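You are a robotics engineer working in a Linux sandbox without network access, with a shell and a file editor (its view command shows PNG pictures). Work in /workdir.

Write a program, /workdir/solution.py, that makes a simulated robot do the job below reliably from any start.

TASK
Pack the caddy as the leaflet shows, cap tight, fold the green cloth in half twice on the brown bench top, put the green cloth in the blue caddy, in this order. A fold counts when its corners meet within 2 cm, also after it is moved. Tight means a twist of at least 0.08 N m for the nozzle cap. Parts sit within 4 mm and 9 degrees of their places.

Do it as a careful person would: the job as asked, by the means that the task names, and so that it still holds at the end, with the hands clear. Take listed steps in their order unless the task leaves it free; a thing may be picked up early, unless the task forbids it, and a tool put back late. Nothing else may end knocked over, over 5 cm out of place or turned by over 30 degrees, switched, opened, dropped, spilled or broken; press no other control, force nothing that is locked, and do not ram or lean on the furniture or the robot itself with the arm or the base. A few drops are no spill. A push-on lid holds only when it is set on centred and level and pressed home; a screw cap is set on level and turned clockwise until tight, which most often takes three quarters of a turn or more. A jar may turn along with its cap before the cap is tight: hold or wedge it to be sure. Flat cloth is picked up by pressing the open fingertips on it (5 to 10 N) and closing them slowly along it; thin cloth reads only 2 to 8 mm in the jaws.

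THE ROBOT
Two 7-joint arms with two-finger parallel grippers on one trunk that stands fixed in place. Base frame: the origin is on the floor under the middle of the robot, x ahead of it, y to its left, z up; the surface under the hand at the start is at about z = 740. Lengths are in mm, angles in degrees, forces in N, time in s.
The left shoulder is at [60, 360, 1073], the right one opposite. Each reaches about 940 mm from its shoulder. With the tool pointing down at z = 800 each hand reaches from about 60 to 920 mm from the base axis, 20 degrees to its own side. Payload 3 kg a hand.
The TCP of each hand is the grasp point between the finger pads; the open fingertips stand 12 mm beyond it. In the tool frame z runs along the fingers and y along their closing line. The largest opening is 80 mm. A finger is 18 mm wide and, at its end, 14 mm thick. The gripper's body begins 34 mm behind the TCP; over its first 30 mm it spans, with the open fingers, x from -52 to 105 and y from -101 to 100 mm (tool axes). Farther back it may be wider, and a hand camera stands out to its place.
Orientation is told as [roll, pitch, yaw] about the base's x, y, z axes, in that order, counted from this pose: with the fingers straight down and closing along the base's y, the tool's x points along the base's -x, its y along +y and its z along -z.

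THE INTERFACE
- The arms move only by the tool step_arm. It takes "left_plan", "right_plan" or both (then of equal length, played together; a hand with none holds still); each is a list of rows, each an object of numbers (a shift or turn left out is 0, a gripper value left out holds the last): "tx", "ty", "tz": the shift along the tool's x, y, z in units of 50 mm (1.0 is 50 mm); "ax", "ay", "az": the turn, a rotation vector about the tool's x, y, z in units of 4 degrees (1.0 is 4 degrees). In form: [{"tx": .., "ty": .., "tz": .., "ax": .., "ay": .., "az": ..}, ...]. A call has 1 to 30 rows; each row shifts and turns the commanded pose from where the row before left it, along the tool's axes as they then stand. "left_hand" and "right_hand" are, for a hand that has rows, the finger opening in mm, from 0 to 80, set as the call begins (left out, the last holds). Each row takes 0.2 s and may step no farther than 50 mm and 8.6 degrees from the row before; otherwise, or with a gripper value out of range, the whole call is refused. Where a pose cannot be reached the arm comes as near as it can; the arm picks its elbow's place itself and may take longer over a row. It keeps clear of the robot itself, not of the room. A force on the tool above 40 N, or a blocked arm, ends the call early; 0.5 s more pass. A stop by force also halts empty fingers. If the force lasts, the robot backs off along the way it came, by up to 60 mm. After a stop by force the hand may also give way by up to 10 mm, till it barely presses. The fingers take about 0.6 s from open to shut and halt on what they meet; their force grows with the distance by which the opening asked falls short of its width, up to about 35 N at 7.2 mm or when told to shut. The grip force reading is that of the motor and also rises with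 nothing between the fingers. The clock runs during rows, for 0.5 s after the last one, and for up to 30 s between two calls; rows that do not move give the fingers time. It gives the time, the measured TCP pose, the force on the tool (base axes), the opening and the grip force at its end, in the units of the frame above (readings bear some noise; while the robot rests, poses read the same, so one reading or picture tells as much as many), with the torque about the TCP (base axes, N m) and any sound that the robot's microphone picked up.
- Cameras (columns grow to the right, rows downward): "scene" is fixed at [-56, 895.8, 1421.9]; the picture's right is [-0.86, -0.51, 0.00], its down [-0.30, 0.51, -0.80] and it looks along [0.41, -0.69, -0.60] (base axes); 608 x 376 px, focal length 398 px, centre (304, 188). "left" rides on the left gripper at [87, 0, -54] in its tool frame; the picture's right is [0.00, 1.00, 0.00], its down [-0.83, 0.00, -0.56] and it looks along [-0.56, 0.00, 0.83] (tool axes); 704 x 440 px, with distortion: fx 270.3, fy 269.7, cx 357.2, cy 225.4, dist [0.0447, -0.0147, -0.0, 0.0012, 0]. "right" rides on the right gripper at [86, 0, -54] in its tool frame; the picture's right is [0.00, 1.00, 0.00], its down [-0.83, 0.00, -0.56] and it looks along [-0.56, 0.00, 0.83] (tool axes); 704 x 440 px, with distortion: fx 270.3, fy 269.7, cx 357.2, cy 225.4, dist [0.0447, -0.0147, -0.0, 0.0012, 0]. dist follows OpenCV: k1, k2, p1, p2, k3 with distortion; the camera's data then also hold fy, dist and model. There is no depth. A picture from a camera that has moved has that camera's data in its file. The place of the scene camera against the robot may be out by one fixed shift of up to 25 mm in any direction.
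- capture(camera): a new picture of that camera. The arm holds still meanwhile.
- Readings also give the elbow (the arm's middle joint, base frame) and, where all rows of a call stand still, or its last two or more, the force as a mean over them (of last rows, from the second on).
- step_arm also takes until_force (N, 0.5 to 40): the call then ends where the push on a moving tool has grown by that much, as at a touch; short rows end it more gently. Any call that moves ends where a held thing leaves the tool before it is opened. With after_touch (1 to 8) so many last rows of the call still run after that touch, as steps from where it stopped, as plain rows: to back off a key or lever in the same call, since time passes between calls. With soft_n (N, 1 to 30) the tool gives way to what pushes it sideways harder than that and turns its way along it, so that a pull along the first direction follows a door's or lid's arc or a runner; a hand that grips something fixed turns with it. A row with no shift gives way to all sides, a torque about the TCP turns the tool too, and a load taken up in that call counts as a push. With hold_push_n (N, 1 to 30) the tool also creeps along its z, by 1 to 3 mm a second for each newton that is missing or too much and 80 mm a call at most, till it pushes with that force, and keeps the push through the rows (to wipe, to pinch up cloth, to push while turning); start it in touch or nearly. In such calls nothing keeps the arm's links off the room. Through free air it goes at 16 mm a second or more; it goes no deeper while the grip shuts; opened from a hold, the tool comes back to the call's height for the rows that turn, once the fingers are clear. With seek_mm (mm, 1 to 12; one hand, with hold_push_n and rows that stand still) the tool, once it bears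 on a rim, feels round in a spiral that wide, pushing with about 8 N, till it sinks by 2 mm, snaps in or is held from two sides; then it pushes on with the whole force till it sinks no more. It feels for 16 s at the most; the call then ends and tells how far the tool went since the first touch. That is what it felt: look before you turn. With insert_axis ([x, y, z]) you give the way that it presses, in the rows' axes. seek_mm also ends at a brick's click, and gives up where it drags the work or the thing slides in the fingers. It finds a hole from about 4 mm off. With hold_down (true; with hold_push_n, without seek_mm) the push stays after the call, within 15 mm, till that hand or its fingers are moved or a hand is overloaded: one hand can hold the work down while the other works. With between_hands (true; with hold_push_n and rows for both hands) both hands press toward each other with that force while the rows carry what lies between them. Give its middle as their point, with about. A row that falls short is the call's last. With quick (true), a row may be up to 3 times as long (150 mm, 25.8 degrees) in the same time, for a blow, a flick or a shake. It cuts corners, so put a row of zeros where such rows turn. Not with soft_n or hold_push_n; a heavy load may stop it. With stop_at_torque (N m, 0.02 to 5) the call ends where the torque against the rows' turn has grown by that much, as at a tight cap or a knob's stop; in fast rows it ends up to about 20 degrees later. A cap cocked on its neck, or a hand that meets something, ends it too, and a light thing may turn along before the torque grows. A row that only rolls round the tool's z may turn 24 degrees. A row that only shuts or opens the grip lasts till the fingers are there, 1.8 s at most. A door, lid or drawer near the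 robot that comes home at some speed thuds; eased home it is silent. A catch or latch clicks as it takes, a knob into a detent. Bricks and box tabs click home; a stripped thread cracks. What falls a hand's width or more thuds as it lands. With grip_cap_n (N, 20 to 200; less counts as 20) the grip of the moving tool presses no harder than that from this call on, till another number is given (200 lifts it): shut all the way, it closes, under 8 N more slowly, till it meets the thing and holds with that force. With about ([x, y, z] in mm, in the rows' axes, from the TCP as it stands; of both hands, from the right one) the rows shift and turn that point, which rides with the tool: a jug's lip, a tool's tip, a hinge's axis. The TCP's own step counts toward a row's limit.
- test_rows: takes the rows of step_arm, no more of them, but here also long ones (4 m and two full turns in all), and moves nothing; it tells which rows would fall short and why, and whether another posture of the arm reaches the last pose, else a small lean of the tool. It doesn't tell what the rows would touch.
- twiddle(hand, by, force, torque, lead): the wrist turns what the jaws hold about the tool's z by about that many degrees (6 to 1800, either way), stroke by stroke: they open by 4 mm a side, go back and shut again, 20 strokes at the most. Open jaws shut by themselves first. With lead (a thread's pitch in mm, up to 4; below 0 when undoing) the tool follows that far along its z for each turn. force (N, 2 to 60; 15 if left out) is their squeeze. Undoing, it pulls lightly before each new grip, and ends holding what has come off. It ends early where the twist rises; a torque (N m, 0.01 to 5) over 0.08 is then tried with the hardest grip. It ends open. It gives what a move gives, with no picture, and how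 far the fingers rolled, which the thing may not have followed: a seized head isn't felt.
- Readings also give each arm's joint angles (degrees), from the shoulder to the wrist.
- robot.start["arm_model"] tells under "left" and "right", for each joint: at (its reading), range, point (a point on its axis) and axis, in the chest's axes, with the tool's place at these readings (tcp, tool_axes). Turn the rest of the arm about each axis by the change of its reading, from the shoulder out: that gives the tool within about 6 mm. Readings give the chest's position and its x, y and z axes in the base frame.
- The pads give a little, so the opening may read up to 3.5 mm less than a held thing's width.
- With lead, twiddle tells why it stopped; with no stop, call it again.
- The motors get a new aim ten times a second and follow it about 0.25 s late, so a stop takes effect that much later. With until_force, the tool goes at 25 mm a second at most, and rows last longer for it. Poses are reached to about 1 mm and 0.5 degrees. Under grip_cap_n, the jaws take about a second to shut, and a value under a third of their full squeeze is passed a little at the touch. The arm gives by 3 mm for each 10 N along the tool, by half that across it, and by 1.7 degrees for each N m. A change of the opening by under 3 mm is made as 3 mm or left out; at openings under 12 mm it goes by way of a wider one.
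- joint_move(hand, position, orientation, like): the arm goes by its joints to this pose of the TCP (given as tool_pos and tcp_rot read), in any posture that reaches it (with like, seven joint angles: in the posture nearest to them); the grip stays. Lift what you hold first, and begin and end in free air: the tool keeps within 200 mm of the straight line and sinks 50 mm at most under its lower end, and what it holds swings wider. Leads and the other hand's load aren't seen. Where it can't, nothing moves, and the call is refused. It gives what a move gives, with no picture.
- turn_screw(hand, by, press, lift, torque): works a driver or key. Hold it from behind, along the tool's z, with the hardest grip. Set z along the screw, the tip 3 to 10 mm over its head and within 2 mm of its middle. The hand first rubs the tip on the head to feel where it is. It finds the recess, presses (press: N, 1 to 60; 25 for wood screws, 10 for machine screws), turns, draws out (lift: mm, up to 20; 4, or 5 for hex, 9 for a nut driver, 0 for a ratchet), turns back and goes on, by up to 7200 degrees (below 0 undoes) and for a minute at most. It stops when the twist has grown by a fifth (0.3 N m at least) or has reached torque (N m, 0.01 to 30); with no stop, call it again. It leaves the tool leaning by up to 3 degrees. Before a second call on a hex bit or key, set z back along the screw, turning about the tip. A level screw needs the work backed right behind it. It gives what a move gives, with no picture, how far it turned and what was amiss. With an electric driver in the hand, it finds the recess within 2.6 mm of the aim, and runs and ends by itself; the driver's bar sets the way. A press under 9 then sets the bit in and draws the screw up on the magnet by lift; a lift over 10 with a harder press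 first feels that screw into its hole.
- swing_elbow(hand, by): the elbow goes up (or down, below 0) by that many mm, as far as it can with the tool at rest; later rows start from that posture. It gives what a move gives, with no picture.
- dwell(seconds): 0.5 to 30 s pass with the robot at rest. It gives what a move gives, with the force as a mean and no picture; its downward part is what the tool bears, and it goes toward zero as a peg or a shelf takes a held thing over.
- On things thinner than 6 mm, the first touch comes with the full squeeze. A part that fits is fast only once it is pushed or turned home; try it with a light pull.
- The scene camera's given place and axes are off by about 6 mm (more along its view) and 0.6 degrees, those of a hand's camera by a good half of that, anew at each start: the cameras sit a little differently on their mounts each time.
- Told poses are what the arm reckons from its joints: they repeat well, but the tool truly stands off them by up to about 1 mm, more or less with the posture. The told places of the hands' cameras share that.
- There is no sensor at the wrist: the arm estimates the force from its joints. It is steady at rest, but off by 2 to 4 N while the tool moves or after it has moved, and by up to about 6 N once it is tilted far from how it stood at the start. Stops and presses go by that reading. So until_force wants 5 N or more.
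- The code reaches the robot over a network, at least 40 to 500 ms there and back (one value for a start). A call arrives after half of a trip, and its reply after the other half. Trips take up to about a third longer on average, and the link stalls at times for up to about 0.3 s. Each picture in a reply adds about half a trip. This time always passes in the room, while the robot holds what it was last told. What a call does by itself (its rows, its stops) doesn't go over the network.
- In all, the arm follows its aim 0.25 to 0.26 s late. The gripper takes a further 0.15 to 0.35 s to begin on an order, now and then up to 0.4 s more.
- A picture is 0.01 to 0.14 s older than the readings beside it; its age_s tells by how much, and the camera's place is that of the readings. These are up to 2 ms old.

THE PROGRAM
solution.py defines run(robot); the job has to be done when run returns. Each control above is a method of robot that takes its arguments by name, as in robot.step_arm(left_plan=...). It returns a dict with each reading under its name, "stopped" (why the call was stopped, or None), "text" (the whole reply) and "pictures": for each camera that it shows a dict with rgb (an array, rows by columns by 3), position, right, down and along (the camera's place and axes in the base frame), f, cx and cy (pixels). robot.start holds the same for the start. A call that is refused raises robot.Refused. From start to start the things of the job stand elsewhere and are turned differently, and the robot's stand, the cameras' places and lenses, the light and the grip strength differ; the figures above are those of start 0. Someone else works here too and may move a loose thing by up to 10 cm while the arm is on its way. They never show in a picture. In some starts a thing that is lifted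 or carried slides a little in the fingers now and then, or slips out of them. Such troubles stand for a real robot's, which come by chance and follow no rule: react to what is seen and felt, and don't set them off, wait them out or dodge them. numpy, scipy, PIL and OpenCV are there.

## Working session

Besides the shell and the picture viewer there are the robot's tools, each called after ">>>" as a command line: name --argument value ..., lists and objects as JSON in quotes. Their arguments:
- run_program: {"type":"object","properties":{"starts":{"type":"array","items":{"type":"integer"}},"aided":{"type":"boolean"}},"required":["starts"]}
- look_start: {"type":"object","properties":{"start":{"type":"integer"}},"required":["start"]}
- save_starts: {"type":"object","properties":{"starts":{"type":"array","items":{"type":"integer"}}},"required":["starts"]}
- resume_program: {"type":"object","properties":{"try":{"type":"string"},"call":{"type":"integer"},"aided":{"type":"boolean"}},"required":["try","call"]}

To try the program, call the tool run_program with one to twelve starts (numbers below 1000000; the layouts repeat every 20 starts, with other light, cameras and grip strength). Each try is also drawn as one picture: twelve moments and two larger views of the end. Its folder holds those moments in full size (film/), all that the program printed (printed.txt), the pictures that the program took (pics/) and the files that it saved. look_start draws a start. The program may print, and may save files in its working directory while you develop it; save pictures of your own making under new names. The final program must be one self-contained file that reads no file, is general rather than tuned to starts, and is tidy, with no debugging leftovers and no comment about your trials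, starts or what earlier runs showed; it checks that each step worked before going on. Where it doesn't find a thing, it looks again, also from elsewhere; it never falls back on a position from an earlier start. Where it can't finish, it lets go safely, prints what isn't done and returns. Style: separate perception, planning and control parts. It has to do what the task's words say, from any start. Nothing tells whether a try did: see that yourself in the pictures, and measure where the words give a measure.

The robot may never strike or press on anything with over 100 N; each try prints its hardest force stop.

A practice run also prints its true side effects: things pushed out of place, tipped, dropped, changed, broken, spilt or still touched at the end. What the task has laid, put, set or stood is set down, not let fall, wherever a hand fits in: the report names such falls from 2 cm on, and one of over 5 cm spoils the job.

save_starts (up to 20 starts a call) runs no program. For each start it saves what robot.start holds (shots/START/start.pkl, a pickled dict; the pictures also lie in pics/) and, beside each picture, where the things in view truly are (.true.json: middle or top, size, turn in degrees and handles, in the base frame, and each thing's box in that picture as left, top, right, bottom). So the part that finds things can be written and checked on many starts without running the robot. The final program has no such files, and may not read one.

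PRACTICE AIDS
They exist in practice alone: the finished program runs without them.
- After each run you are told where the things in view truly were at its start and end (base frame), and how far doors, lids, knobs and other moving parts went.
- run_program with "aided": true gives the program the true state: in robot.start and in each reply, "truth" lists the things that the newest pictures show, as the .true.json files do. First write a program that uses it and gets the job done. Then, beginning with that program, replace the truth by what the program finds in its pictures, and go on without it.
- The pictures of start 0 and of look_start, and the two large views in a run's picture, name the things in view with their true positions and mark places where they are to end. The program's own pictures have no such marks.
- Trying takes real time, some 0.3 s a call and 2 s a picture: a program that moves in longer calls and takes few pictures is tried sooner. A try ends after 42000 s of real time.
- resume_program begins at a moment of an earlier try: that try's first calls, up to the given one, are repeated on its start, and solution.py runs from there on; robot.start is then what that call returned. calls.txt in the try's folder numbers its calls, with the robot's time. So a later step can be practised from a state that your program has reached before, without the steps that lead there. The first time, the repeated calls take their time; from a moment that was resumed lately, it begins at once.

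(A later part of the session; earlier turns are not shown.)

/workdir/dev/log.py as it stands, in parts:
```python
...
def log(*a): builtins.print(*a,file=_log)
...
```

>>> run_program --starts '[210,211,212,213,214,215,216,219]' --aided true

```text
start 210: the program ran to its end; ended at 730 s after 274 calls; force stops 0; side effects: none; picture: runs/037_start210/film.png
truly, at the start (base frame, mm): square bottle middle [793.0, -409.0, 795.0], turned -164.0 degrees; round brush middle [603.0, -420.0, 808.0], turned -90.0 degrees; flat pencil middle [557.0, -420.0, 806.0], turned -90.0 degrees; clamp pad middle [431.0, -381.0, 770.0], turned 11.0 degrees; clamp pad middle [415.0, -442.0, 770.0], turned -144.0 degrees; nozzle cap middle [712.0, -468.0, 755.0], turned 66.0 degrees; green cloth middle [608.0, 156.0, 741.0], its own corners [[399.0, 318.0, 741.0], [406.0, -4.0, 741.0], [809.0, 1.0, 741.0], [801.0, 322.0, 741.0]], 100% lying open; brown bench top top [745.0, -15.0, 740.0], turned -90.0 degrees; blue caddy top [570.0, -175.0, 746.0], turned -90.0 degrees; blue caddy middle [570.0, -210.0, 761.0], turned -90.0 degrees; green rib middle [521.0, -522.0, 761.0], turned -90.0 degrees; black rib middle [516.0, -559.0, 761.0], turned -90.0 degrees; red rib middle [527.0, -596.0, 761.0], turned -90.0 degrees; clamp screw middle [737.0, 498.0, 831.0], turned -90.0 degrees; tip block middle [713.0, -540.0, 760.0], turned -90.0 degrees; blue rib middle [519.0, -633.0, 761.0], turned -90.0 degrees
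truly, at the end (base frame, mm): square bottle middle [662.0, -320.0, 801.0], turned 179.0 degrees; round brush middle [605.0, -320.0, 809.0], turned -149.0 degrees; flat pencil middle [563.0, -320.0, 807.0], turned -90.0 degrees; clamp pad middle [519.0, -320.0, 776.0], turned 90.0 degrees; clamp pad middle [474.0, -321.0, 776.0], turned 91.0 degrees; nozzle cap middle [662.0, -320.0, 862.0], turned -48.0 degrees; green cloth middle [608.0, 156.0, 741.0], its own corners [[399.0, 318.0, 741.0], [406.0, -4.0, 741.0], [809.0, 1.0, 741.0], [801.0, 322.0, 741.0]], 100% lying open; brown bench top top [745.0, -15.0, 740.0], turned -90.0 degrees; blue caddy top [570.0, -175.0, 746.0], turned -90.0 degrees; tip block middle [713.0, -540.0, 760.0], turned -90.0 degrees; root block middle [728.0, -615.0, 757.0], turned -90.0 degrees; iron weight middle [505.0, 525.0, 770.0], turned -90.0 degrees; green rib middle [521.0, -522.0, 761.0], turned -90.0 degrees; hinge bracket middle [698.0, -670.0, 754.0], turned -90.0 degrees; star knob middle [605.0, 530.0, 750.0], turned -90.0 degrees; black rib middle [516.0, -559.0, 761.0], turned -90.0 degrees
Packing: the brush is not to be seen
Packing: the brush is not to be seen
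Packing: the brush is not to be seen
Packing: the brush is not to be seen
Packing: the brush is not to be seen
Packing: the brush is not to be seen
Packing: the brush is not to be seen

start 211: the program ran to its end; ended at 861 s after 255 calls; force stops 0; side effects: none; picture: runs/037_start211/film.png
truly, at the start (base frame, mm): square bottle middle [789.0, -412.0, 795.0], turned -131.0 degrees; round brush middle [603.0, -420.0, 808.0], turned -90.0 degrees; flat pencil middle [557.0, -420.0, 806.0], turned -90.0 degrees; clamp pad middle [716.0, -398.0, 770.0], turned -13.0 degrees; clamp pad middle [436.0, -386.0, 770.0], turned 10.0 degrees; nozzle cap middle [751.0, -323.0, 755.0], turned 134.0 degrees; green cloth middle [611.0, 158.0, 741.0], its own corners [[400.0, 317.0, 741.0], [411.0, -4.0, 741.0], [813.0, 5.0, 741.0], [802.0, 327.0, 741.0]], 100% lying open; brown bench top top [745.0, -15.0, 740.0], turned -90.0 degrees; blue caddy top [570.0, -175.0, 746.0], turned -90.0 degrees; white rib middle [514.0, -670.0, 761.0], turned -90.0 degrees; yellow rib middle [524.0, -707.0, 761.0], turned -90.0 degrees; blue rib middle [519.0, -633.0, 761.0], turned -90.0 degrees; red rib middle [527.0, -596.0, 761.0], turned -90.0 degrees; black rib middle [516.0, -559.0, 761.0], turned -90.0 degrees; main spar middle [445.0, -950.0, 758.0], turned -90.0 degrees; green rib middle [521.0, -522.0, 761.0], turned -90.0 degrees
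truly, at the end (base frame, mm): square bottle middle [558.0, -111.0, 782.0], turned -84.0 degrees; round brush middle [603.0, -420.0, 808.0], turned -90.0 degrees; flat pencil middle [557.0, -420.0, 806.0], turned -90.0 degrees; clamp pad middle [716.0, -398.0, 770.0], turned -13.0 degrees; clamp pad middle [436.0, -386.0, 770.0], turned 10.0 degrees; nozzle cap middle [551.0, -47.0, 801.0], turned -174.0 degrees; green cloth middle [611.0, 158.0, 741.0], its own corners [[400.0, 317.0, 741.0], [411.0, -4.0, 741.0], [813.0, 5.0, 741.0], [802.0, 327.0, 741.0]], 100% lying open; brown bench top top [745.0, -15.0, 740.0], turned -90.0 degrees; blue caddy top [570.0, -176.0, 746.0], turned -90.0 degrees; tip block middle [713.0, -540.0, 760.0], turned -90.0 degrees; root block middle [728.0, -615.0, 757.0], turned -90.0 degrees; iron weight middle [505.0, 525.0, 770.0], turned -90.0 degrees; green rib middle [521.0, -522.0, 761.0], turned -90.0 degrees; hinge bracket middle [698.0, -670.0, 754.0], turned -90.0 degrees; star knob middle [605.0, 530.0, 750.0], turned -90.0 degrees; black rib middle [516.0, -559.0, 761.0], turned -90.0 degrees
Packing: the bottle is not where it was
Packing: the bottle is not where it was
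Packing: the bottle is not where it was
Packing: the cap does not show in its seat
Packing: the bottle is not to be seen
Packing: the bottle is not to be seen
Packing: the bottle is not to be seen
Packing: the bottle is not to be seen

start 212: the program ran to its end; ended at 620 s after 266 calls; force stops 1, the hardest at 40 N; side effects: none; picture: runs/037_start212/film.png
truly, at the start (base frame, mm): square bottle middle [652.0, -299.0, 795.0], turned 121.0 degrees; round brush middle [503.0, -320.0, 808.0], turned -90.0 degrees; flat pencil middle [457.0, -320.0, 806.0], turned -90.0 degrees; clamp pad middle [412.0, -320.0, 775.0], turned -90.0 degrees; clamp pad middle [367.0, -320.0, 775.0], turned -90.0 degrees; nozzle cap middle [657.0, -205.0, 755.0], turned -156.0 degrees; green cloth middle [537.0, 325.0, 741.0], its own corners [[353.0, 515.0, 741.0], [314.0, 196.0, 741.0], [713.0, 143.0, 741.0], [752.0, 462.0, 741.0]], 100% lying open; brown bench top top [645.0, 85.0, 740.0], turned -90.0 degrees; blue caddy top [470.0, -75.0, 746.0], turned -90.0 degrees; green rib middle [421.0, -422.0, 761.0], turned -90.0 degrees; black rib middle [416.0, -459.0, 761.0], turned -90.0 degrees; tip block middle [613.0, -440.0, 760.0], turned -90.0 degrees; blue caddy middle [470.0, -110.0, 761.0], turned -90.0 degrees; red rib middle [427.0, -496.0, 761.0], turned -90.0 degrees; blue rib middle [419.0, -533.0, 761.0], turned -90.0 degrees; root block middle [628.0, -515.0, 757.0], turned -90.0 degrees
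truly, at the end (base frame, mm): square bottle middle [562.0, -221.0, 801.0], turned 90.0 degrees; round brush middle [505.0, -220.0, 809.0], turned 61.0 degrees; flat pencil middle [517.0, -365.0, 744.0], turned 92.0 degrees; clamp pad middle [412.0, -320.0, 775.0], turned -90.0 degrees; clamp pad middle [367.0, -320.0, 775.0], turned -90.0 degrees; nozzle cap middle [562.0, -221.0, 862.0], turned -29.0 degrees; green cloth middle [537.0, 325.0, 741.0], its own corners [[353.0, 515.0, 741.0], [314.0, 196.0, 741.0], [713.0, 143.0, 741.0], [752.0, 462.0, 741.0]], 100% lying open; brown bench top top [645.0, 85.0, 740.0], turned -90.0 degrees; blue caddy top [470.0, -75.0, 746.0], turned -90.0 degrees; tip block middle [613.0, -440.0, 760.0], turned -90.0 degrees; clamp screw middle [637.0, 598.0, 831.0], turned -90.0 degrees; root block middle [628.0, -515.0, 757.0], turned -90.0 degrees; upright c-clamp middle [620.0, 598.0, 793.0], turned -90.0 degrees; iron weight middle [405.0, 625.0, 770.0], turned -90.0 degrees; hinge bracket middle [598.0, -570.0, 754.0], turned -90.0 degrees; green rib middle [421.0, -422.0, 761.0], turned -90.0 degrees
Packing: stopped in row 1 (right hand): the force on the tool passed its limit at 40 N (the readings are from after the stop); the commanded pose is now the measured one
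Packing: the pencil does not go in
Packing: the hand finds no way to take the pencil
Packing: the hand finds no way to take the pencil
Packing: the hand finds no way to take the pencil
Packing: the hand finds no way to take the pencil
Packing: the hand finds no way to take the pencil
Packing: the hand finds no way to take the pencil

start 213: the program ran to its end; ended at 457 s after 192 calls; force stops 0; side effects: none; picture: runs/037_start213/film.png
truly, at the start (base frame, mm): square bottle middle [729.0, -360.0, 795.0], turned -165.0 degrees; round brush middle [603.0, -370.0, 808.0], turned -90.0 degrees; flat pencil middle [557.0, -370.0, 806.0], turned -90.0 degrees; clamp pad middle [746.0, -230.0, 770.0], turned -59.0 degrees; clamp pad middle [545.0, -421.0, 770.0], turned -79.0 degrees; nozzle cap middle [814.0, -380.0, 755.0], turned -36.0 degrees; green cloth middle [689.0, 227.0, 741.0], its own corners [[484.0, 394.0, 741.0], [483.0, 72.0, 741.0], [886.0, 67.0, 741.0], [885.0, 388.0, 741.0]], 100% lying open; brown bench top top [745.0, 35.0, 740.0], turned -90.0 degrees; blue caddy top [570.0, -125.0, 746.0], turned -90.0 degrees; green rib middle [521.0, -472.0, 761.0], turned -90.0 degrees; black rib middle [516.0, -509.0, 761.0], turned -90.0 degrees; blue caddy middle [570.0, -160.0, 761.0], turned -90.0 degrees; red rib middle [526.0, -546.0, 761.0], turned -90.0 degrees; blue rib middle [519.0, -583.0, 761.0], turned -90.0 degrees; white rib middle [514.0, -620.0, 761.0], turned -90.0 degrees; tip block middle [712.0, -491.0, 760.0], turned -90.0 degrees
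truly, at the end (base frame, mm): square bottle middle [662.0, -269.0, 801.0], turned 179.0 degrees; round brush middle [606.0, -270.0, 809.0], turned 87.0 degrees; flat pencil middle [563.0, -271.0, 807.0], turned -90.0 degrees; clamp pad middle [520.0, -269.0, 776.0], turned -90.0 degrees; clamp pad middle [474.0, -270.0, 776.0], turned -90.0 degrees; nozzle cap middle [662.0, -269.0, 862.0], turned 117.0 degrees; green cloth middle [689.0, 227.0, 741.0], its own corners [[484.0, 394.0, 741.0], [483.0, 72.0, 741.0], [886.0, 67.0, 741.0], [885.0, 388.0, 741.0]], 100% lying open; brown bench top top [745.0, 35.0, 740.0], turned -90.0 degrees; blue caddy top [570.0, -125.0, 746.0], turned -90.0 degrees; tip block middle [712.0, -491.0, 760.0], turned -90.0 degrees; root block middle [728.0, -565.0, 757.0], turned -90.0 degrees; iron weight middle [505.0, 575.0, 770.0], turned -90.0 degrees; green rib middle [521.0, -472.0, 761.0], turned -90.0 degrees; hinge bracket middle [698.0, -620.0, 754.0], turned -90.0 degrees; star knob middle [605.0, 580.0, 750.0], turned -90.0 degrees; black rib middle [516.0, -509.0, 761.0], turned -90.0 degrees
Packing: the brush is not to be seen

start 214: the program ran to its end; ended at 396 s after 154 calls; force stops 0; side effects: none; picture: runs/037_start214/film.png
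truly, at the start (base frame, mm): square bottle middle [821.0, -322.0, 795.0], turned -71.0 degrees; round brush middle [653.0, -370.0, 808.0], turned -90.0 degrees; flat pencil middle [607.0, -370.0, 806.0], turned -90.0 degrees; clamp pad middle [641.0, -408.0, 770.0], turned 3.0 degrees; clamp pad middle [469.0, -349.0, 770.0], turned 117.0 degrees; nozzle cap middle [748.0, -378.0, 755.0], turned -21.0 degrees; green cloth middle [668.0, 198.0, 741.0], its own corners [[478.0, 382.0, 741.0], [449.0, 62.0, 741.0], [850.0, 22.0, 741.0], [879.0, 342.0, 741.0]], 100% lying open; brown bench top top [795.0, 35.0, 740.0], turned -90.0 degrees; blue caddy top [620.0, -125.0, 746.0], turned -90.0 degrees; green rib middle [571.0, -472.0, 761.0], turned -90.0 degrees; black rib middle [566.0, -509.0, 761.0], turned -90.0 degrees; blue caddy middle [620.0, -160.0, 761.0], turned -90.0 degrees; red rib middle [577.0, -546.0, 761.0], turned -90.0 degrees; blue rib middle [569.0, -583.0, 761.0], turned -90.0 degrees; white rib middle [564.0, -620.0, 761.0], turned -90.0 degrees; tip block middle [763.0, -490.0, 760.0], turned -90.0 degrees
truly, at the end (base frame, mm): square bottle middle [713.0, -270.0, 801.0], turned -91.0 degrees; round brush middle [657.0, -270.0, 809.0], turned -149.0 degrees; flat pencil middle [613.0, -270.0, 807.0], turned -90.0 degrees; clamp pad middle [570.0, -269.0, 776.0], turned 90.0 degrees; clamp pad middle [525.0, -270.0, 776.0], turned 90.0 degrees; nozzle cap middle [713.0, -270.0, 862.0], turned 121.0 degrees; green cloth middle [668.0, 198.0, 741.0], its own corners [[478.0, 382.0, 741.0], [449.0, 62.0, 741.0], [850.0, 22.0, 741.0], [879.0, 342.0, 741.0]], 100% lying open; brown bench top top [795.0, 35.0, 740.0], turned -90.0 degrees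; blue caddy top [620.0, -125.0, 746.0], turned -90.0 degrees; tip block middle [763.0, -490.0, 760.0], turned -90.0 degrees; root block middle [778.0, -565.0, 757.0], turned -90.0 degrees; green rib middle [571.0, -472.0, 761.0], turned -90.0 degrees; black rib middle [566.0, -509.0, 761.0], turned -90.0 degrees; red rib middle [577.0, -546.0, 761.0], turned -90.0 degrees; hinge bracket middle [748.0, -620.0, 754.0], turned -90.0 degrees; blue rib middle [569.0, -583.0, 761.0], turned -90.0 degrees

start 215: the program ran to its end; ended at 579 s after 271 calls; force stops 0; side effects: none; picture: runs/037_start215/film.png
truly, at the start (base frame, mm): square bottle middle [729.0, -273.0, 795.0], turned 113.0 degrees; round brush middle [603.0, -270.0, 808.0], turned -90.0 degrees; flat pencil middle [557.0, -270.0, 806.0], turned -90.0 degrees; clamp pad middle [422.0, -254.0, 770.0], turned -122.0 degrees; clamp pad middle [461.0, -320.0, 770.0], turned -52.0 degrees; nozzle cap middle [793.0, -132.0, 755.0], turned 25.0 degrees; green cloth middle [622.0, 318.0, 741.0], its own corners [[439.0, 509.0, 741.0], [398.0, 190.0, 741.0], [797.0, 135.0, 741.0], [838.0, 454.0, 741.0]], 100% lying open; brown bench top top [745.0, 135.0, 740.0], turned -90.0 degrees; blue caddy top [570.0, -25.0, 746.0], turned -90.0 degrees; blue caddy middle [570.0, -60.0, 761.0], turned -90.0 degrees; green rib middle [521.0, -372.0, 761.0], turned -90.0 degrees; black rib middle [516.0, -409.0, 761.0], turned -90.0 degrees; tip block middle [713.0, -390.0, 760.0], turned -90.0 degrees; red rib middle [527.0, -446.0, 761.0], turned -90.0 degrees; blue rib middle [519.0, -483.0, 761.0], turned -90.0 degrees; root block middle [728.0, -465.0, 757.0], turned -90.0 degrees
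truly, at the end (base frame, mm): square bottle middle [663.0, -170.0, 801.0], turned 90.0 degrees; round brush middle [605.0, -170.0, 809.0], turned 178.0 degrees; flat pencil middle [563.0, -170.0, 807.0], turned -90.0 degrees; clamp pad middle [520.0, -170.0, 776.0], turned 91.0 degrees; clamp pad middle [474.0, -171.0, 776.0], turned -90.0 degrees; nozzle cap middle [663.0, -170.0, 862.0], turned 147.0 degrees; green cloth middle [622.0, 318.0, 741.0], its own corners [[439.0, 509.0, 741.0], [398.0, 190.0, 741.0], [797.0, 135.0, 741.0], [838.0, 454.0, 741.0]], 100% lying open; brown bench top top [745.0, 135.0, 740.0], turned -90.0 degrees; blue caddy top [570.0, -25.0, 746.0], turned -90.0 degrees; tip block middle [713.0, -390.0, 760.0], turned -90.0 degrees; root block middle [728.0, -465.0, 757.0], turned -90.0 degrees; green rib middle [521.0, -372.0, 761.0], turned -90.0 degrees; hinge bracket middle [698.0, -520.0, 754.0], turned -90.0 degrees; black rib middle [516.0, -409.0, 761.0], turned -90.0 degrees; red rib middle [527.0, -446.0, 761.0], turned -90.0 degrees; iron weight middle [505.0, 675.0, 770.0], turned -90.0 degrees
Packing: the brush is not to be seen
Packing: the brush is not to be seen
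Packing: the brush is not to be seen
Packing: the brush is not to be seen
Packing: the brush is not to be seen
Packing: the brush is not to be seen
Packing: the brush is not to be seen

start 216: the program ran to its end; ended at 729 s after 200 calls; force stops 0; side effects: none; picture: runs/037_start216/film.png
truly, at the start (base frame, mm): square bottle middle [673.0, -192.0, 795.0], turned -25.0 degrees; round brush middle [503.0, -320.0, 808.0], turned -90.0 degrees; flat pencil middle [457.0, -320.0, 806.0], turned -90.0 degrees; clamp pad middle [613.0, -337.0, 770.0], turned -174.0 degrees; clamp pad middle [517.0, -368.0, 770.0], turned -24.0 degrees; nozzle cap middle [698.0, -265.0, 755.0], turned 116.0 degrees; green cloth middle [539.0, 328.0, 741.0], its own corners [[309.0, 459.0, 741.0], [362.0, 141.0, 741.0], [759.0, 202.0, 741.0], [707.0, 520.0, 741.0]], 100% lying open; brown bench top top [645.0, 85.0, 740.0], turned -90.0 degrees; blue caddy top [470.0, -75.0, 746.0], turned -90.0 degrees; tip block middle [612.0, -441.0, 760.0], turned -90.0 degrees; blue caddy middle [470.0, -110.0, 761.0], turned -90.0 degrees; clamp screw middle [637.0, 598.0, 831.0], turned -90.0 degrees; green rib middle [421.0, -422.0, 761.0], turned -90.0 degrees; root block middle [628.0, -515.0, 757.0], turned -90.0 degrees; black rib middle [416.0, -459.0, 761.0], turned -90.0 degrees; upright c-clamp middle [621.0, 598.0, 793.0], turned -90.0 degrees
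truly, at the end (base frame, mm): square bottle middle [538.0, -234.0, 825.0], turned -100.0 degrees; round brush middle [503.0, -320.0, 808.0], turned -90.0 degrees; flat pencil middle [457.0, -320.0, 806.0], turned -90.0 degrees; clamp pad middle [613.0, -337.0, 770.0], turned -174.0 degrees; clamp pad middle [517.0, -368.0, 770.0], turned -24.0 degrees; nozzle cap middle [538.0, -234.0, 886.0], turned -40.0 degrees; green cloth middle [539.0, 328.0, 741.0], its own corners [[309.0, 459.0, 741.0], [362.0, 141.0, 741.0], [759.0, 202.0, 741.0], [707.0, 520.0, 741.0]], 100% lying open; brown bench top top [645.0, 85.0, 740.0], turned -90.0 degrees; blue caddy top [509.0, -77.0, 746.0], turned -109.0 degrees; tip block middle [612.0, -441.0, 760.0], turned -90.0 degrees; clamp screw middle [637.0, 598.0, 831.0], turned -90.0 degrees; root block middle [628.0, -515.0, 757.0], turned -90.0 degrees; upright c-clamp middle [621.0, 598.0, 793.0], turned -90.0 degrees; clamp screw middle [637.0, 673.0, 831.0], turned -90.0 degrees; iron weight middle [405.0, 625.0, 770.0], turned -90.0 degrees; star knob middle [505.0, 630.0, 750.0], turned -90.0 degrees
Packing: the cap does not show in its seat
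Packing: the bottle is not to be seen
Packing: the bottle is not to be seen
Packing: the bottle is not to be seen
Packing: the bottle is not to be seen
Packing: the bottle is not to be seen
Packing: the bottle is not to be seen
Packing: the bottle is not to be seen

start 219: the program ran to its end; ended at 1038 s after 391 calls; force stops 0; side effects: none; picture: runs/037_start219/film.png
truly, at the start (base frame, mm): square bottle middle [735.0, -358.0, 795.0], turned -120.0 degrees; round brush middle [553.0, -370.0, 808.0], turned -90.0 degrees; flat pencil middle [507.0, -370.0, 806.0], turned -90.0 degrees; clamp pad middle [727.0, -295.0, 770.0], turned -18.0 degrees; clamp pad middle [383.0, -422.0, 770.0], turned 156.0 degrees; nozzle cap middle [561.0, -421.0, 755.0], turned -34.0 degrees; green cloth middle [621.0, 231.0, 741.0], its own corners [[407.0, 387.0, 741.0], [424.0, 66.0, 741.0], [826.0, 82.0, 741.0], [810.0, 403.0, 741.0]], 100% lying open; brown bench top top [695.0, 35.0, 740.0], turned -90.0 degrees; blue caddy top [520.0, -125.0, 746.0], turned -90.0 degrees; blue caddy middle [520.0, -160.0, 761.0], turned -90.0 degrees; tip block middle [663.0, -490.0, 760.0], turned -90.0 degrees; green rib middle [471.0, -472.0, 761.0], turned -90.0 degrees; black rib middle [466.0, -509.0, 761.0], turned -90.0 degrees; red rib middle [477.0, -546.0, 761.0], turned -90.0 degrees; root block middle [678.0, -565.0, 757.0], turned -90.0 degrees; leaflet middle [900.0, -183.0, 873.0], turned -85.0 degrees
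truly, at the end (base frame, mm): square bottle middle [603.0, -59.0, 783.0], turned 74.0 degrees; round brush middle [553.0, -370.0, 808.0], turned -90.0 degrees; flat pencil middle [507.0, -370.0, 806.0], turned -90.0 degrees; clamp pad middle [727.0, -295.0, 770.0], turned -18.0 degrees; clamp pad middle [383.0, -422.0, 770.0], turned 156.0 degrees; nozzle cap middle [561.0, -421.0, 755.0], turned -34.0 degrees; green cloth middle [621.0, 231.0, 741.0], its own corners [[407.0, 387.0, 741.0], [424.0, 66.0, 741.0], [826.0, 82.0, 741.0], [810.0, 403.0, 741.0]], 100% lying open; brown bench top top [695.0, 35.0, 740.0], turned -90.0 degrees; blue caddy top [520.0, -125.0, 746.0], turned -90.0 degrees; tip block middle [663.0, -490.0, 760.0], turned -90.0 degrees; root block middle [678.0, -565.0, 757.0], turned -90.0 degrees; clamp screw middle [687.0, 548.0, 831.0], turned -90.0 degrees; star knob middle [555.0, 580.0, 750.0], turned -90.0 degrees; upright c-clamp middle [670.0, 548.0, 793.0], turned -90.0 degrees; hinge bracket middle [648.0, -620.0, 754.0], turned -90.0 degrees; upright c-clamp middle [670.0, 623.0, 793.0], turned -90.0 degrees
Packing: the held thing left the fingers
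Packing: the bottle is not where it was
Packing: the bottle is not to be seen
Packing: the bottle is not to be seen
Packing: the bottle is not to be seen
Packing: the bottle is not to be seen
Packing: the bottle is not to be seen
Packing: the bottle is not to be seen
```

```bash
cd /workdir; sed -n '3p;10p;30p;59p' /tmp/mon.txt; cat > dev/lg.sh <<'E'
#!/bin/bash
# lg.sh run pattern-from count : compact log
grep -v ' pic v' /workdir/runs/$1/log.txt | egrep -v "${4:-  #.* (reach|enter|withdraw|grip|overview) }" | sed -E 's/\[[0-9.]+s\]//; s/ +/ /g; s/np.float64//g; s/ q\[[-0-9, ]*\]//; s/stopped in row [0-9]* \(right hand\): //; s/\(the readings are from after the stop\); the commanded pose is now the measured one//' | grep -A${3:-30} -m1 -- "$2" | cut -c1-${W:-200}
E
chmod +x dev/lg.sh; dev/lg.sh 037_start216 'TAKE bottle' 30
```

```text
18:17:16 322 0.20 2
18:19:36 1430 3.85 34
18:26:17 1437 0.08 34
18:35:58 1483 0.66 30
== TAKE bottle
 #14 step_ t42(129) take r [632.6, -173.4, 872.2] [0.0, 40.1, 155.3] F[0.5, -1.1, -1.4] w62.0 
refit bottle [ 673.9 -192.2 739.7]/[155.1 0. ] q0.67 err [ 0.9 -0.2 -0.3] true [673.0, -192.0, 795.0] yaw -25.0 tilt 0 
refit bottle [ 673.9 -192.2 739.7]/[155.1 0. ] q0.67 err [ 0.9 -0.2 -0.3] true [673.0, -192.0, 795.0] yaw -25.0 tilt 0 
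 #16 step_ t44(134) take {'until_force': 12} r [652.5, -182.9, 844.4] [0.0, 40.0, 155.3] F[-0.9, -1.4, -0.4] w62.0 
refit bottle [ 674. -192.3 739.6]/[155.3 0. ] q0.66 err [ 1. -0.3 -0.4] true [673.0, -192.0, 795.0] yaw -25.0 tilt 0 
refit bottle [ 674. -192.3 739.6]/[155.3 0. ] q0.66 err [ 1. -0.3 -0.4] true [673.0, -192.0, 795.0] yaw -25.0 tilt 0 
 #18 step_ t46(139) take {'until_force': 12} r [674.6, -192.0, 818.0] [0.0, 40.0, 155.3] F[-1.5, -1.2, 0.4] w62.0 
 #20 step_ t50(148) take r [674.4, -192.6, 847.6] [0.0, 39.9, 155.3] F[1.2, -1.9, -2.2] w44.0 
 #21 step_ t52(154) take r [674.4, -191.9, 983.1] [0.1, 40.0, 155.3] F[1.8, -1.4, -1.8] w44.0 
 #22 step_ t55(164) bring r [563.9, -220.9, 870.4] [0.1, 40.2, 90.3] F[-0.1, -1.0, 0.0] w44.0 
refine_grasp d [-0.9 0.1 0. ] rot [ 0.1 0.3 -0.1] q0.63 err [ 0.8 0.6 -1.2] true [563.0, -221.0, 848.0] yaw -90.0 tilt 1 
refit caddy [ 470.6 -109.8 739.6]/[0. 0.] q0.85 err [ 0.6 0.2 -0.4] true [470.0, -110.0, 761.0] yaw -90.0 tilt 0 
 #24 step_ t57(172) insert r [564.8, -220.2, 853.0] [-0.2, 39.6, 89.5] F[-2.7, -0.7, 1.1] w44.0 
 #25 step_ t60(179) insert {'until_force': 6} r [563.5, -220.2, 840.8] [-0.2, 39.6, 90.1] F[-1.7, -0.9, 0.8] w44.0 
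 #26 step_ t62(184) insert {'until_force': 8} r [563.9, -220.1, 824.3] [-0.2, 39.6, 90.1] F[-0.7, -1.5, 0.3] w44.0 
 #28 step_ t65(191) let_go r [563.0, -191.5, 859.1] [-0.2, 39.6, 90.1] F[-2.0, -2.3, 0.1] w53.0 
refit bottle [ 564.5 -219.5 745.3]/[90.1 0.5] q0.79 err [ 1.1 0.7 -0.7] true [563.0, -220.0, 801.0] yaw -90.0 tilt 0 
direct n29 c19 w30/48 (115,-20) (150,70) rows True 
== TAKE cap
 #33 step_ t74(211) take r [692.7, -253.0, 821.0] [0.2, 20.0, 115.5] F[-0.9, -2.7, -0.2] w48.0 
refit cap [ 708. -282.5 754.8]/[115.6 90. ] q0.86 err [ 1.3 0.5 -0.2] true [698.0, -265.0, 755.0] yaw 116.0 tilt 90 
refit cap [ 708. -282.6 754.8]/[115.6 90. ] q0.87 err [ 1.3 0.5 -0.2] true [698.0, -265.0, 755.0] yaw 116.0 tilt 90 
 #35 step_ t76(216) take {'until_force': 12} r [698.0, -262.9, 788.0] [0.2, 20.0, 115.6] F[-0.1, -2.8, -0.7] w48.0 
refit cap [ 708.1 -282.3 754.8]/[115.8 90. ] q0.86 err [ 1.4 0.7 -0.2] true [698.0, -265.0, 755.0] yaw 116.0 tilt 90 
refit cap [ 708.1 -282.3 754.8]/[115.8 90. ] q0.86 err [ 1.4 0.7 -0.2] true [698.0, -265.0, 755.0] yaw 116.0 tilt 90 
 #37 step_ t78(221) take {'until_force': 12} r [704.3, -273.5, 755.6] [-0.1, 20.0, 115.8] F[-2.5, -1.4, 2.1] w47.8 
 #39 step_ t82(229) take r [704.1, -274.5, 785.0] [-0.1, 19.9, 115.7] F[-0.8, -2.4, -3.2] w28.8 
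 #40 step_ t84(239) take r [704.2, -274.6, 920.0] [-0.1, 19.9, 115.7] F[-0.3, 1.0, -1.1] w28.8 
 #41 step_ t87(251) bring r [563.8, -220.0, 879.9] [0.2, -70.0, 149.7] F[-1.7, -2.3, -1.1] w28.8 
refine_grasp d [ 0.6 -0.3 -0.6] rot [-0. 0.3 0.3] q0.78 err [ 0.6 -0.1 0.1] true [564.0, -220.0, 890.0] yaw -30.0 tilt 0 
```

```bash
cd /workdir; dev/lg.sh 037_start219 'TAKE bottle' 14; egrep 'RECOVER|TAKE|^enter bottle|^aside|^direct' runs/037_start219/log.txt | head -24 | cut -c1-170
```

```text
== TAKE bottle
 #14 step_ t55(183) take r [695.4, -336.9, 871.2] [0.2, 40.4, 150.3] F[0.6, 0.8, -0.7] w62.1 
refit bottle [ 734.8 -357.5 739.8]/[150.5 0. ] q0.65 err [-0.2 0.5 -0.2] true [735.0, -358.0, 795.0] yaw -120.0 tilt 0 
refit bottle [ 734.8 -357.5 739.8]/[150.5 0. ] q0.65 err [-0.2 0.5 -0.2] true [735.0, -358.0, 795.0] yaw -120.0 tilt 0 
 #16 step_ t57(188) take {'until_force': 12} r [714.5, -347.5, 845.1] [0.2, 40.3, 150.3] F[0.0, -0.6, -1.1] w62.1 
refit bottle [ 734.8 -357.8 739.5]/[150.5 0. ] q0.67 err [-0.2 0.2 -0.5] true [735.0, -358.0, 795.0] yaw -120.0 tilt 0 
refit bottle [ 734.8 -357.8 739.5]/[150.5 0. ] q0.67 err [-0.2 0.2 -0.5] true [735.0, -358.0, 795.0] yaw -120.0 tilt 0 
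 #18 step_ t60(193) take {'until_force': 12} r [735.1, -357.7, 817.2] [0.3, 39.8, 150.9] F[0.4, -0.3, -1.8] w62.1 
 #20 step_ t63(207) take r [734.5, -358.1, 846.8] [-0.2, 39.8, 150.5] F[-0.9, -0.3, -1.6] w44.0 
 #21 step_ t65(212) take r [734.7, -357.4, 982.8] [-0.2, 39.8, 150.5] F[0.1, -0.2, -1.1] w44.0 
 #22 step_ t69(222) bring r [606.2, -54.9, 867.7] [0.2, 40.0, 149.8] F[-0.6, -0.7, -0.8] w44.0 
refine_grasp d [-0.4 -0.3 -0.5] rot [-0.1 0.4 -0.2] q0.64 err [-0.1 0.4 -1.2] true [606.0, -55.0, 846.0] yaw -120.0 tilt 0 
 #24 step_ t71(228) set_down r [606.6, -55.5, 852.5] [-0.3, 39.4, 149.4] F[0.2, 0.4, -1.4] w44.0 
 #25 step_ t74(239) set_down {'until_force': 6} r [606.8, -54.7, 823.2] [-0.4, 39.6, 149.4] F[-0.3, -0.9, 2.0] w44.0 
 #27 step_ t76(245) let_go r [581.1, -40.4, 856.8] [-0.4, 39.6, 149.4] F[1.4, -0.7, -0.9] w53.0 
enter bottle [ 735.  -357.9  739.9]/[60.6  0. ] q0.68 err [-0.   0.1 -0.1] true [735.0, -358.0, 795.0] yaw -120.0 tilt 0 [0.0s]
aside n12 c7 w44/62 (150,-40) (150,-40) rows True [2.0s]
== TAKE bottle
aside n14 c7 w44/62 (150,-40) (150,-40) rows True [2.9s]
== TAKE bottle
aside n14 c7 w44/62 (150,-40) (150,-40) rows True [2.0s]
== TAKE bottle
aside n14 c7 w44/62 (150,-40) (150,-40) rows True [2.4s]
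== TAKE bottle
aside n14 c7 w44/62 (150,-40) (150,-40) rows True [2.2s]
== TAKE bottle
aside n14 c7 w44/62 (150,-40) (150,-40) rows True [2.4s]
== TAKE bottle
aside n14 c7 w44/62 (150,-40) (150,-40) rows True [2.4s]
== TAKE bottle
aside n14 c7 w44/62 (150,-40) (150,-40) rows True [2.8s]
== TAKE bottle
aside n14 c7 w44/62 (150,-40) (150,-40) rows True [2.9s]
== TAKE bottle
aside n14 c7 w44/62 (150,-40) (150,-40) rows True [2.6s]
== TAKE bottle
aside n14 c7 w44/62 (150,-40) (150,-40) rows True [2.7s]
== TAKE bottle
aside n14 c7 w44/62 (150,-40) (150,-40) rows True [3.0s]
```

```bash
cd /workdir && ls && ls src dev && wc -l src/*.py && cat mk.sh
```

```text
__pycache__
build.sh
dev
mk.sh
pics
runs
shots
solution.py
src
start0
dev:
aid.py
e1.py
e10.py
e11.py
e12.py
e13.py
e14.py
e15.py
e16.py
e17.py
e18.py
e19.py
e2.py
e20.py
e21.py
e22.py
e23.py
e24.py
e25.py
e26.py
e27.py
e3.py
e4.py
e5.py
e6.py
e7.py
e8.py
e9.py
geo.py
k1.py
k2.py
kin.py
ld.py
lg.sh
lib0.py
lib1.py
lib2.py
lib3.py
log.py
m1.py
m2.py
m3.py
m4.py
m_left0.png
m_left1.png
m_right0.png
m_right1.png
m_scene0.png
m_scene1.png
mont.py
mont2.py
mount002.pkl
s1.py
t1.py
t2.py
t3.py
t4.py
t5.py
t6.py
t7.py
t8.py
t9.py
truth.py
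v.png
v2.png
x1.py

src:
a_geometry.py
b_models.py
c_perception.py
d_planning.py
e_control.py
f_packing.py
z_run.py
  102 src/a_geometry.py
  231 src/b_models.py
  404 src/c_perception.py
  323 src/d_planning.py
  136 src/e_control.py
  249 src/f_packing.py
    4 src/z_run.py
 1449 total
#!/bin/bash
# mk.sh [dev files...]: build solution.py
cd /workdir; (cat src/[a-z]_*.py; for f in "$@"; do cat dev/$f.py; done) > solution.py; python3 -m py_compile solution.py
```

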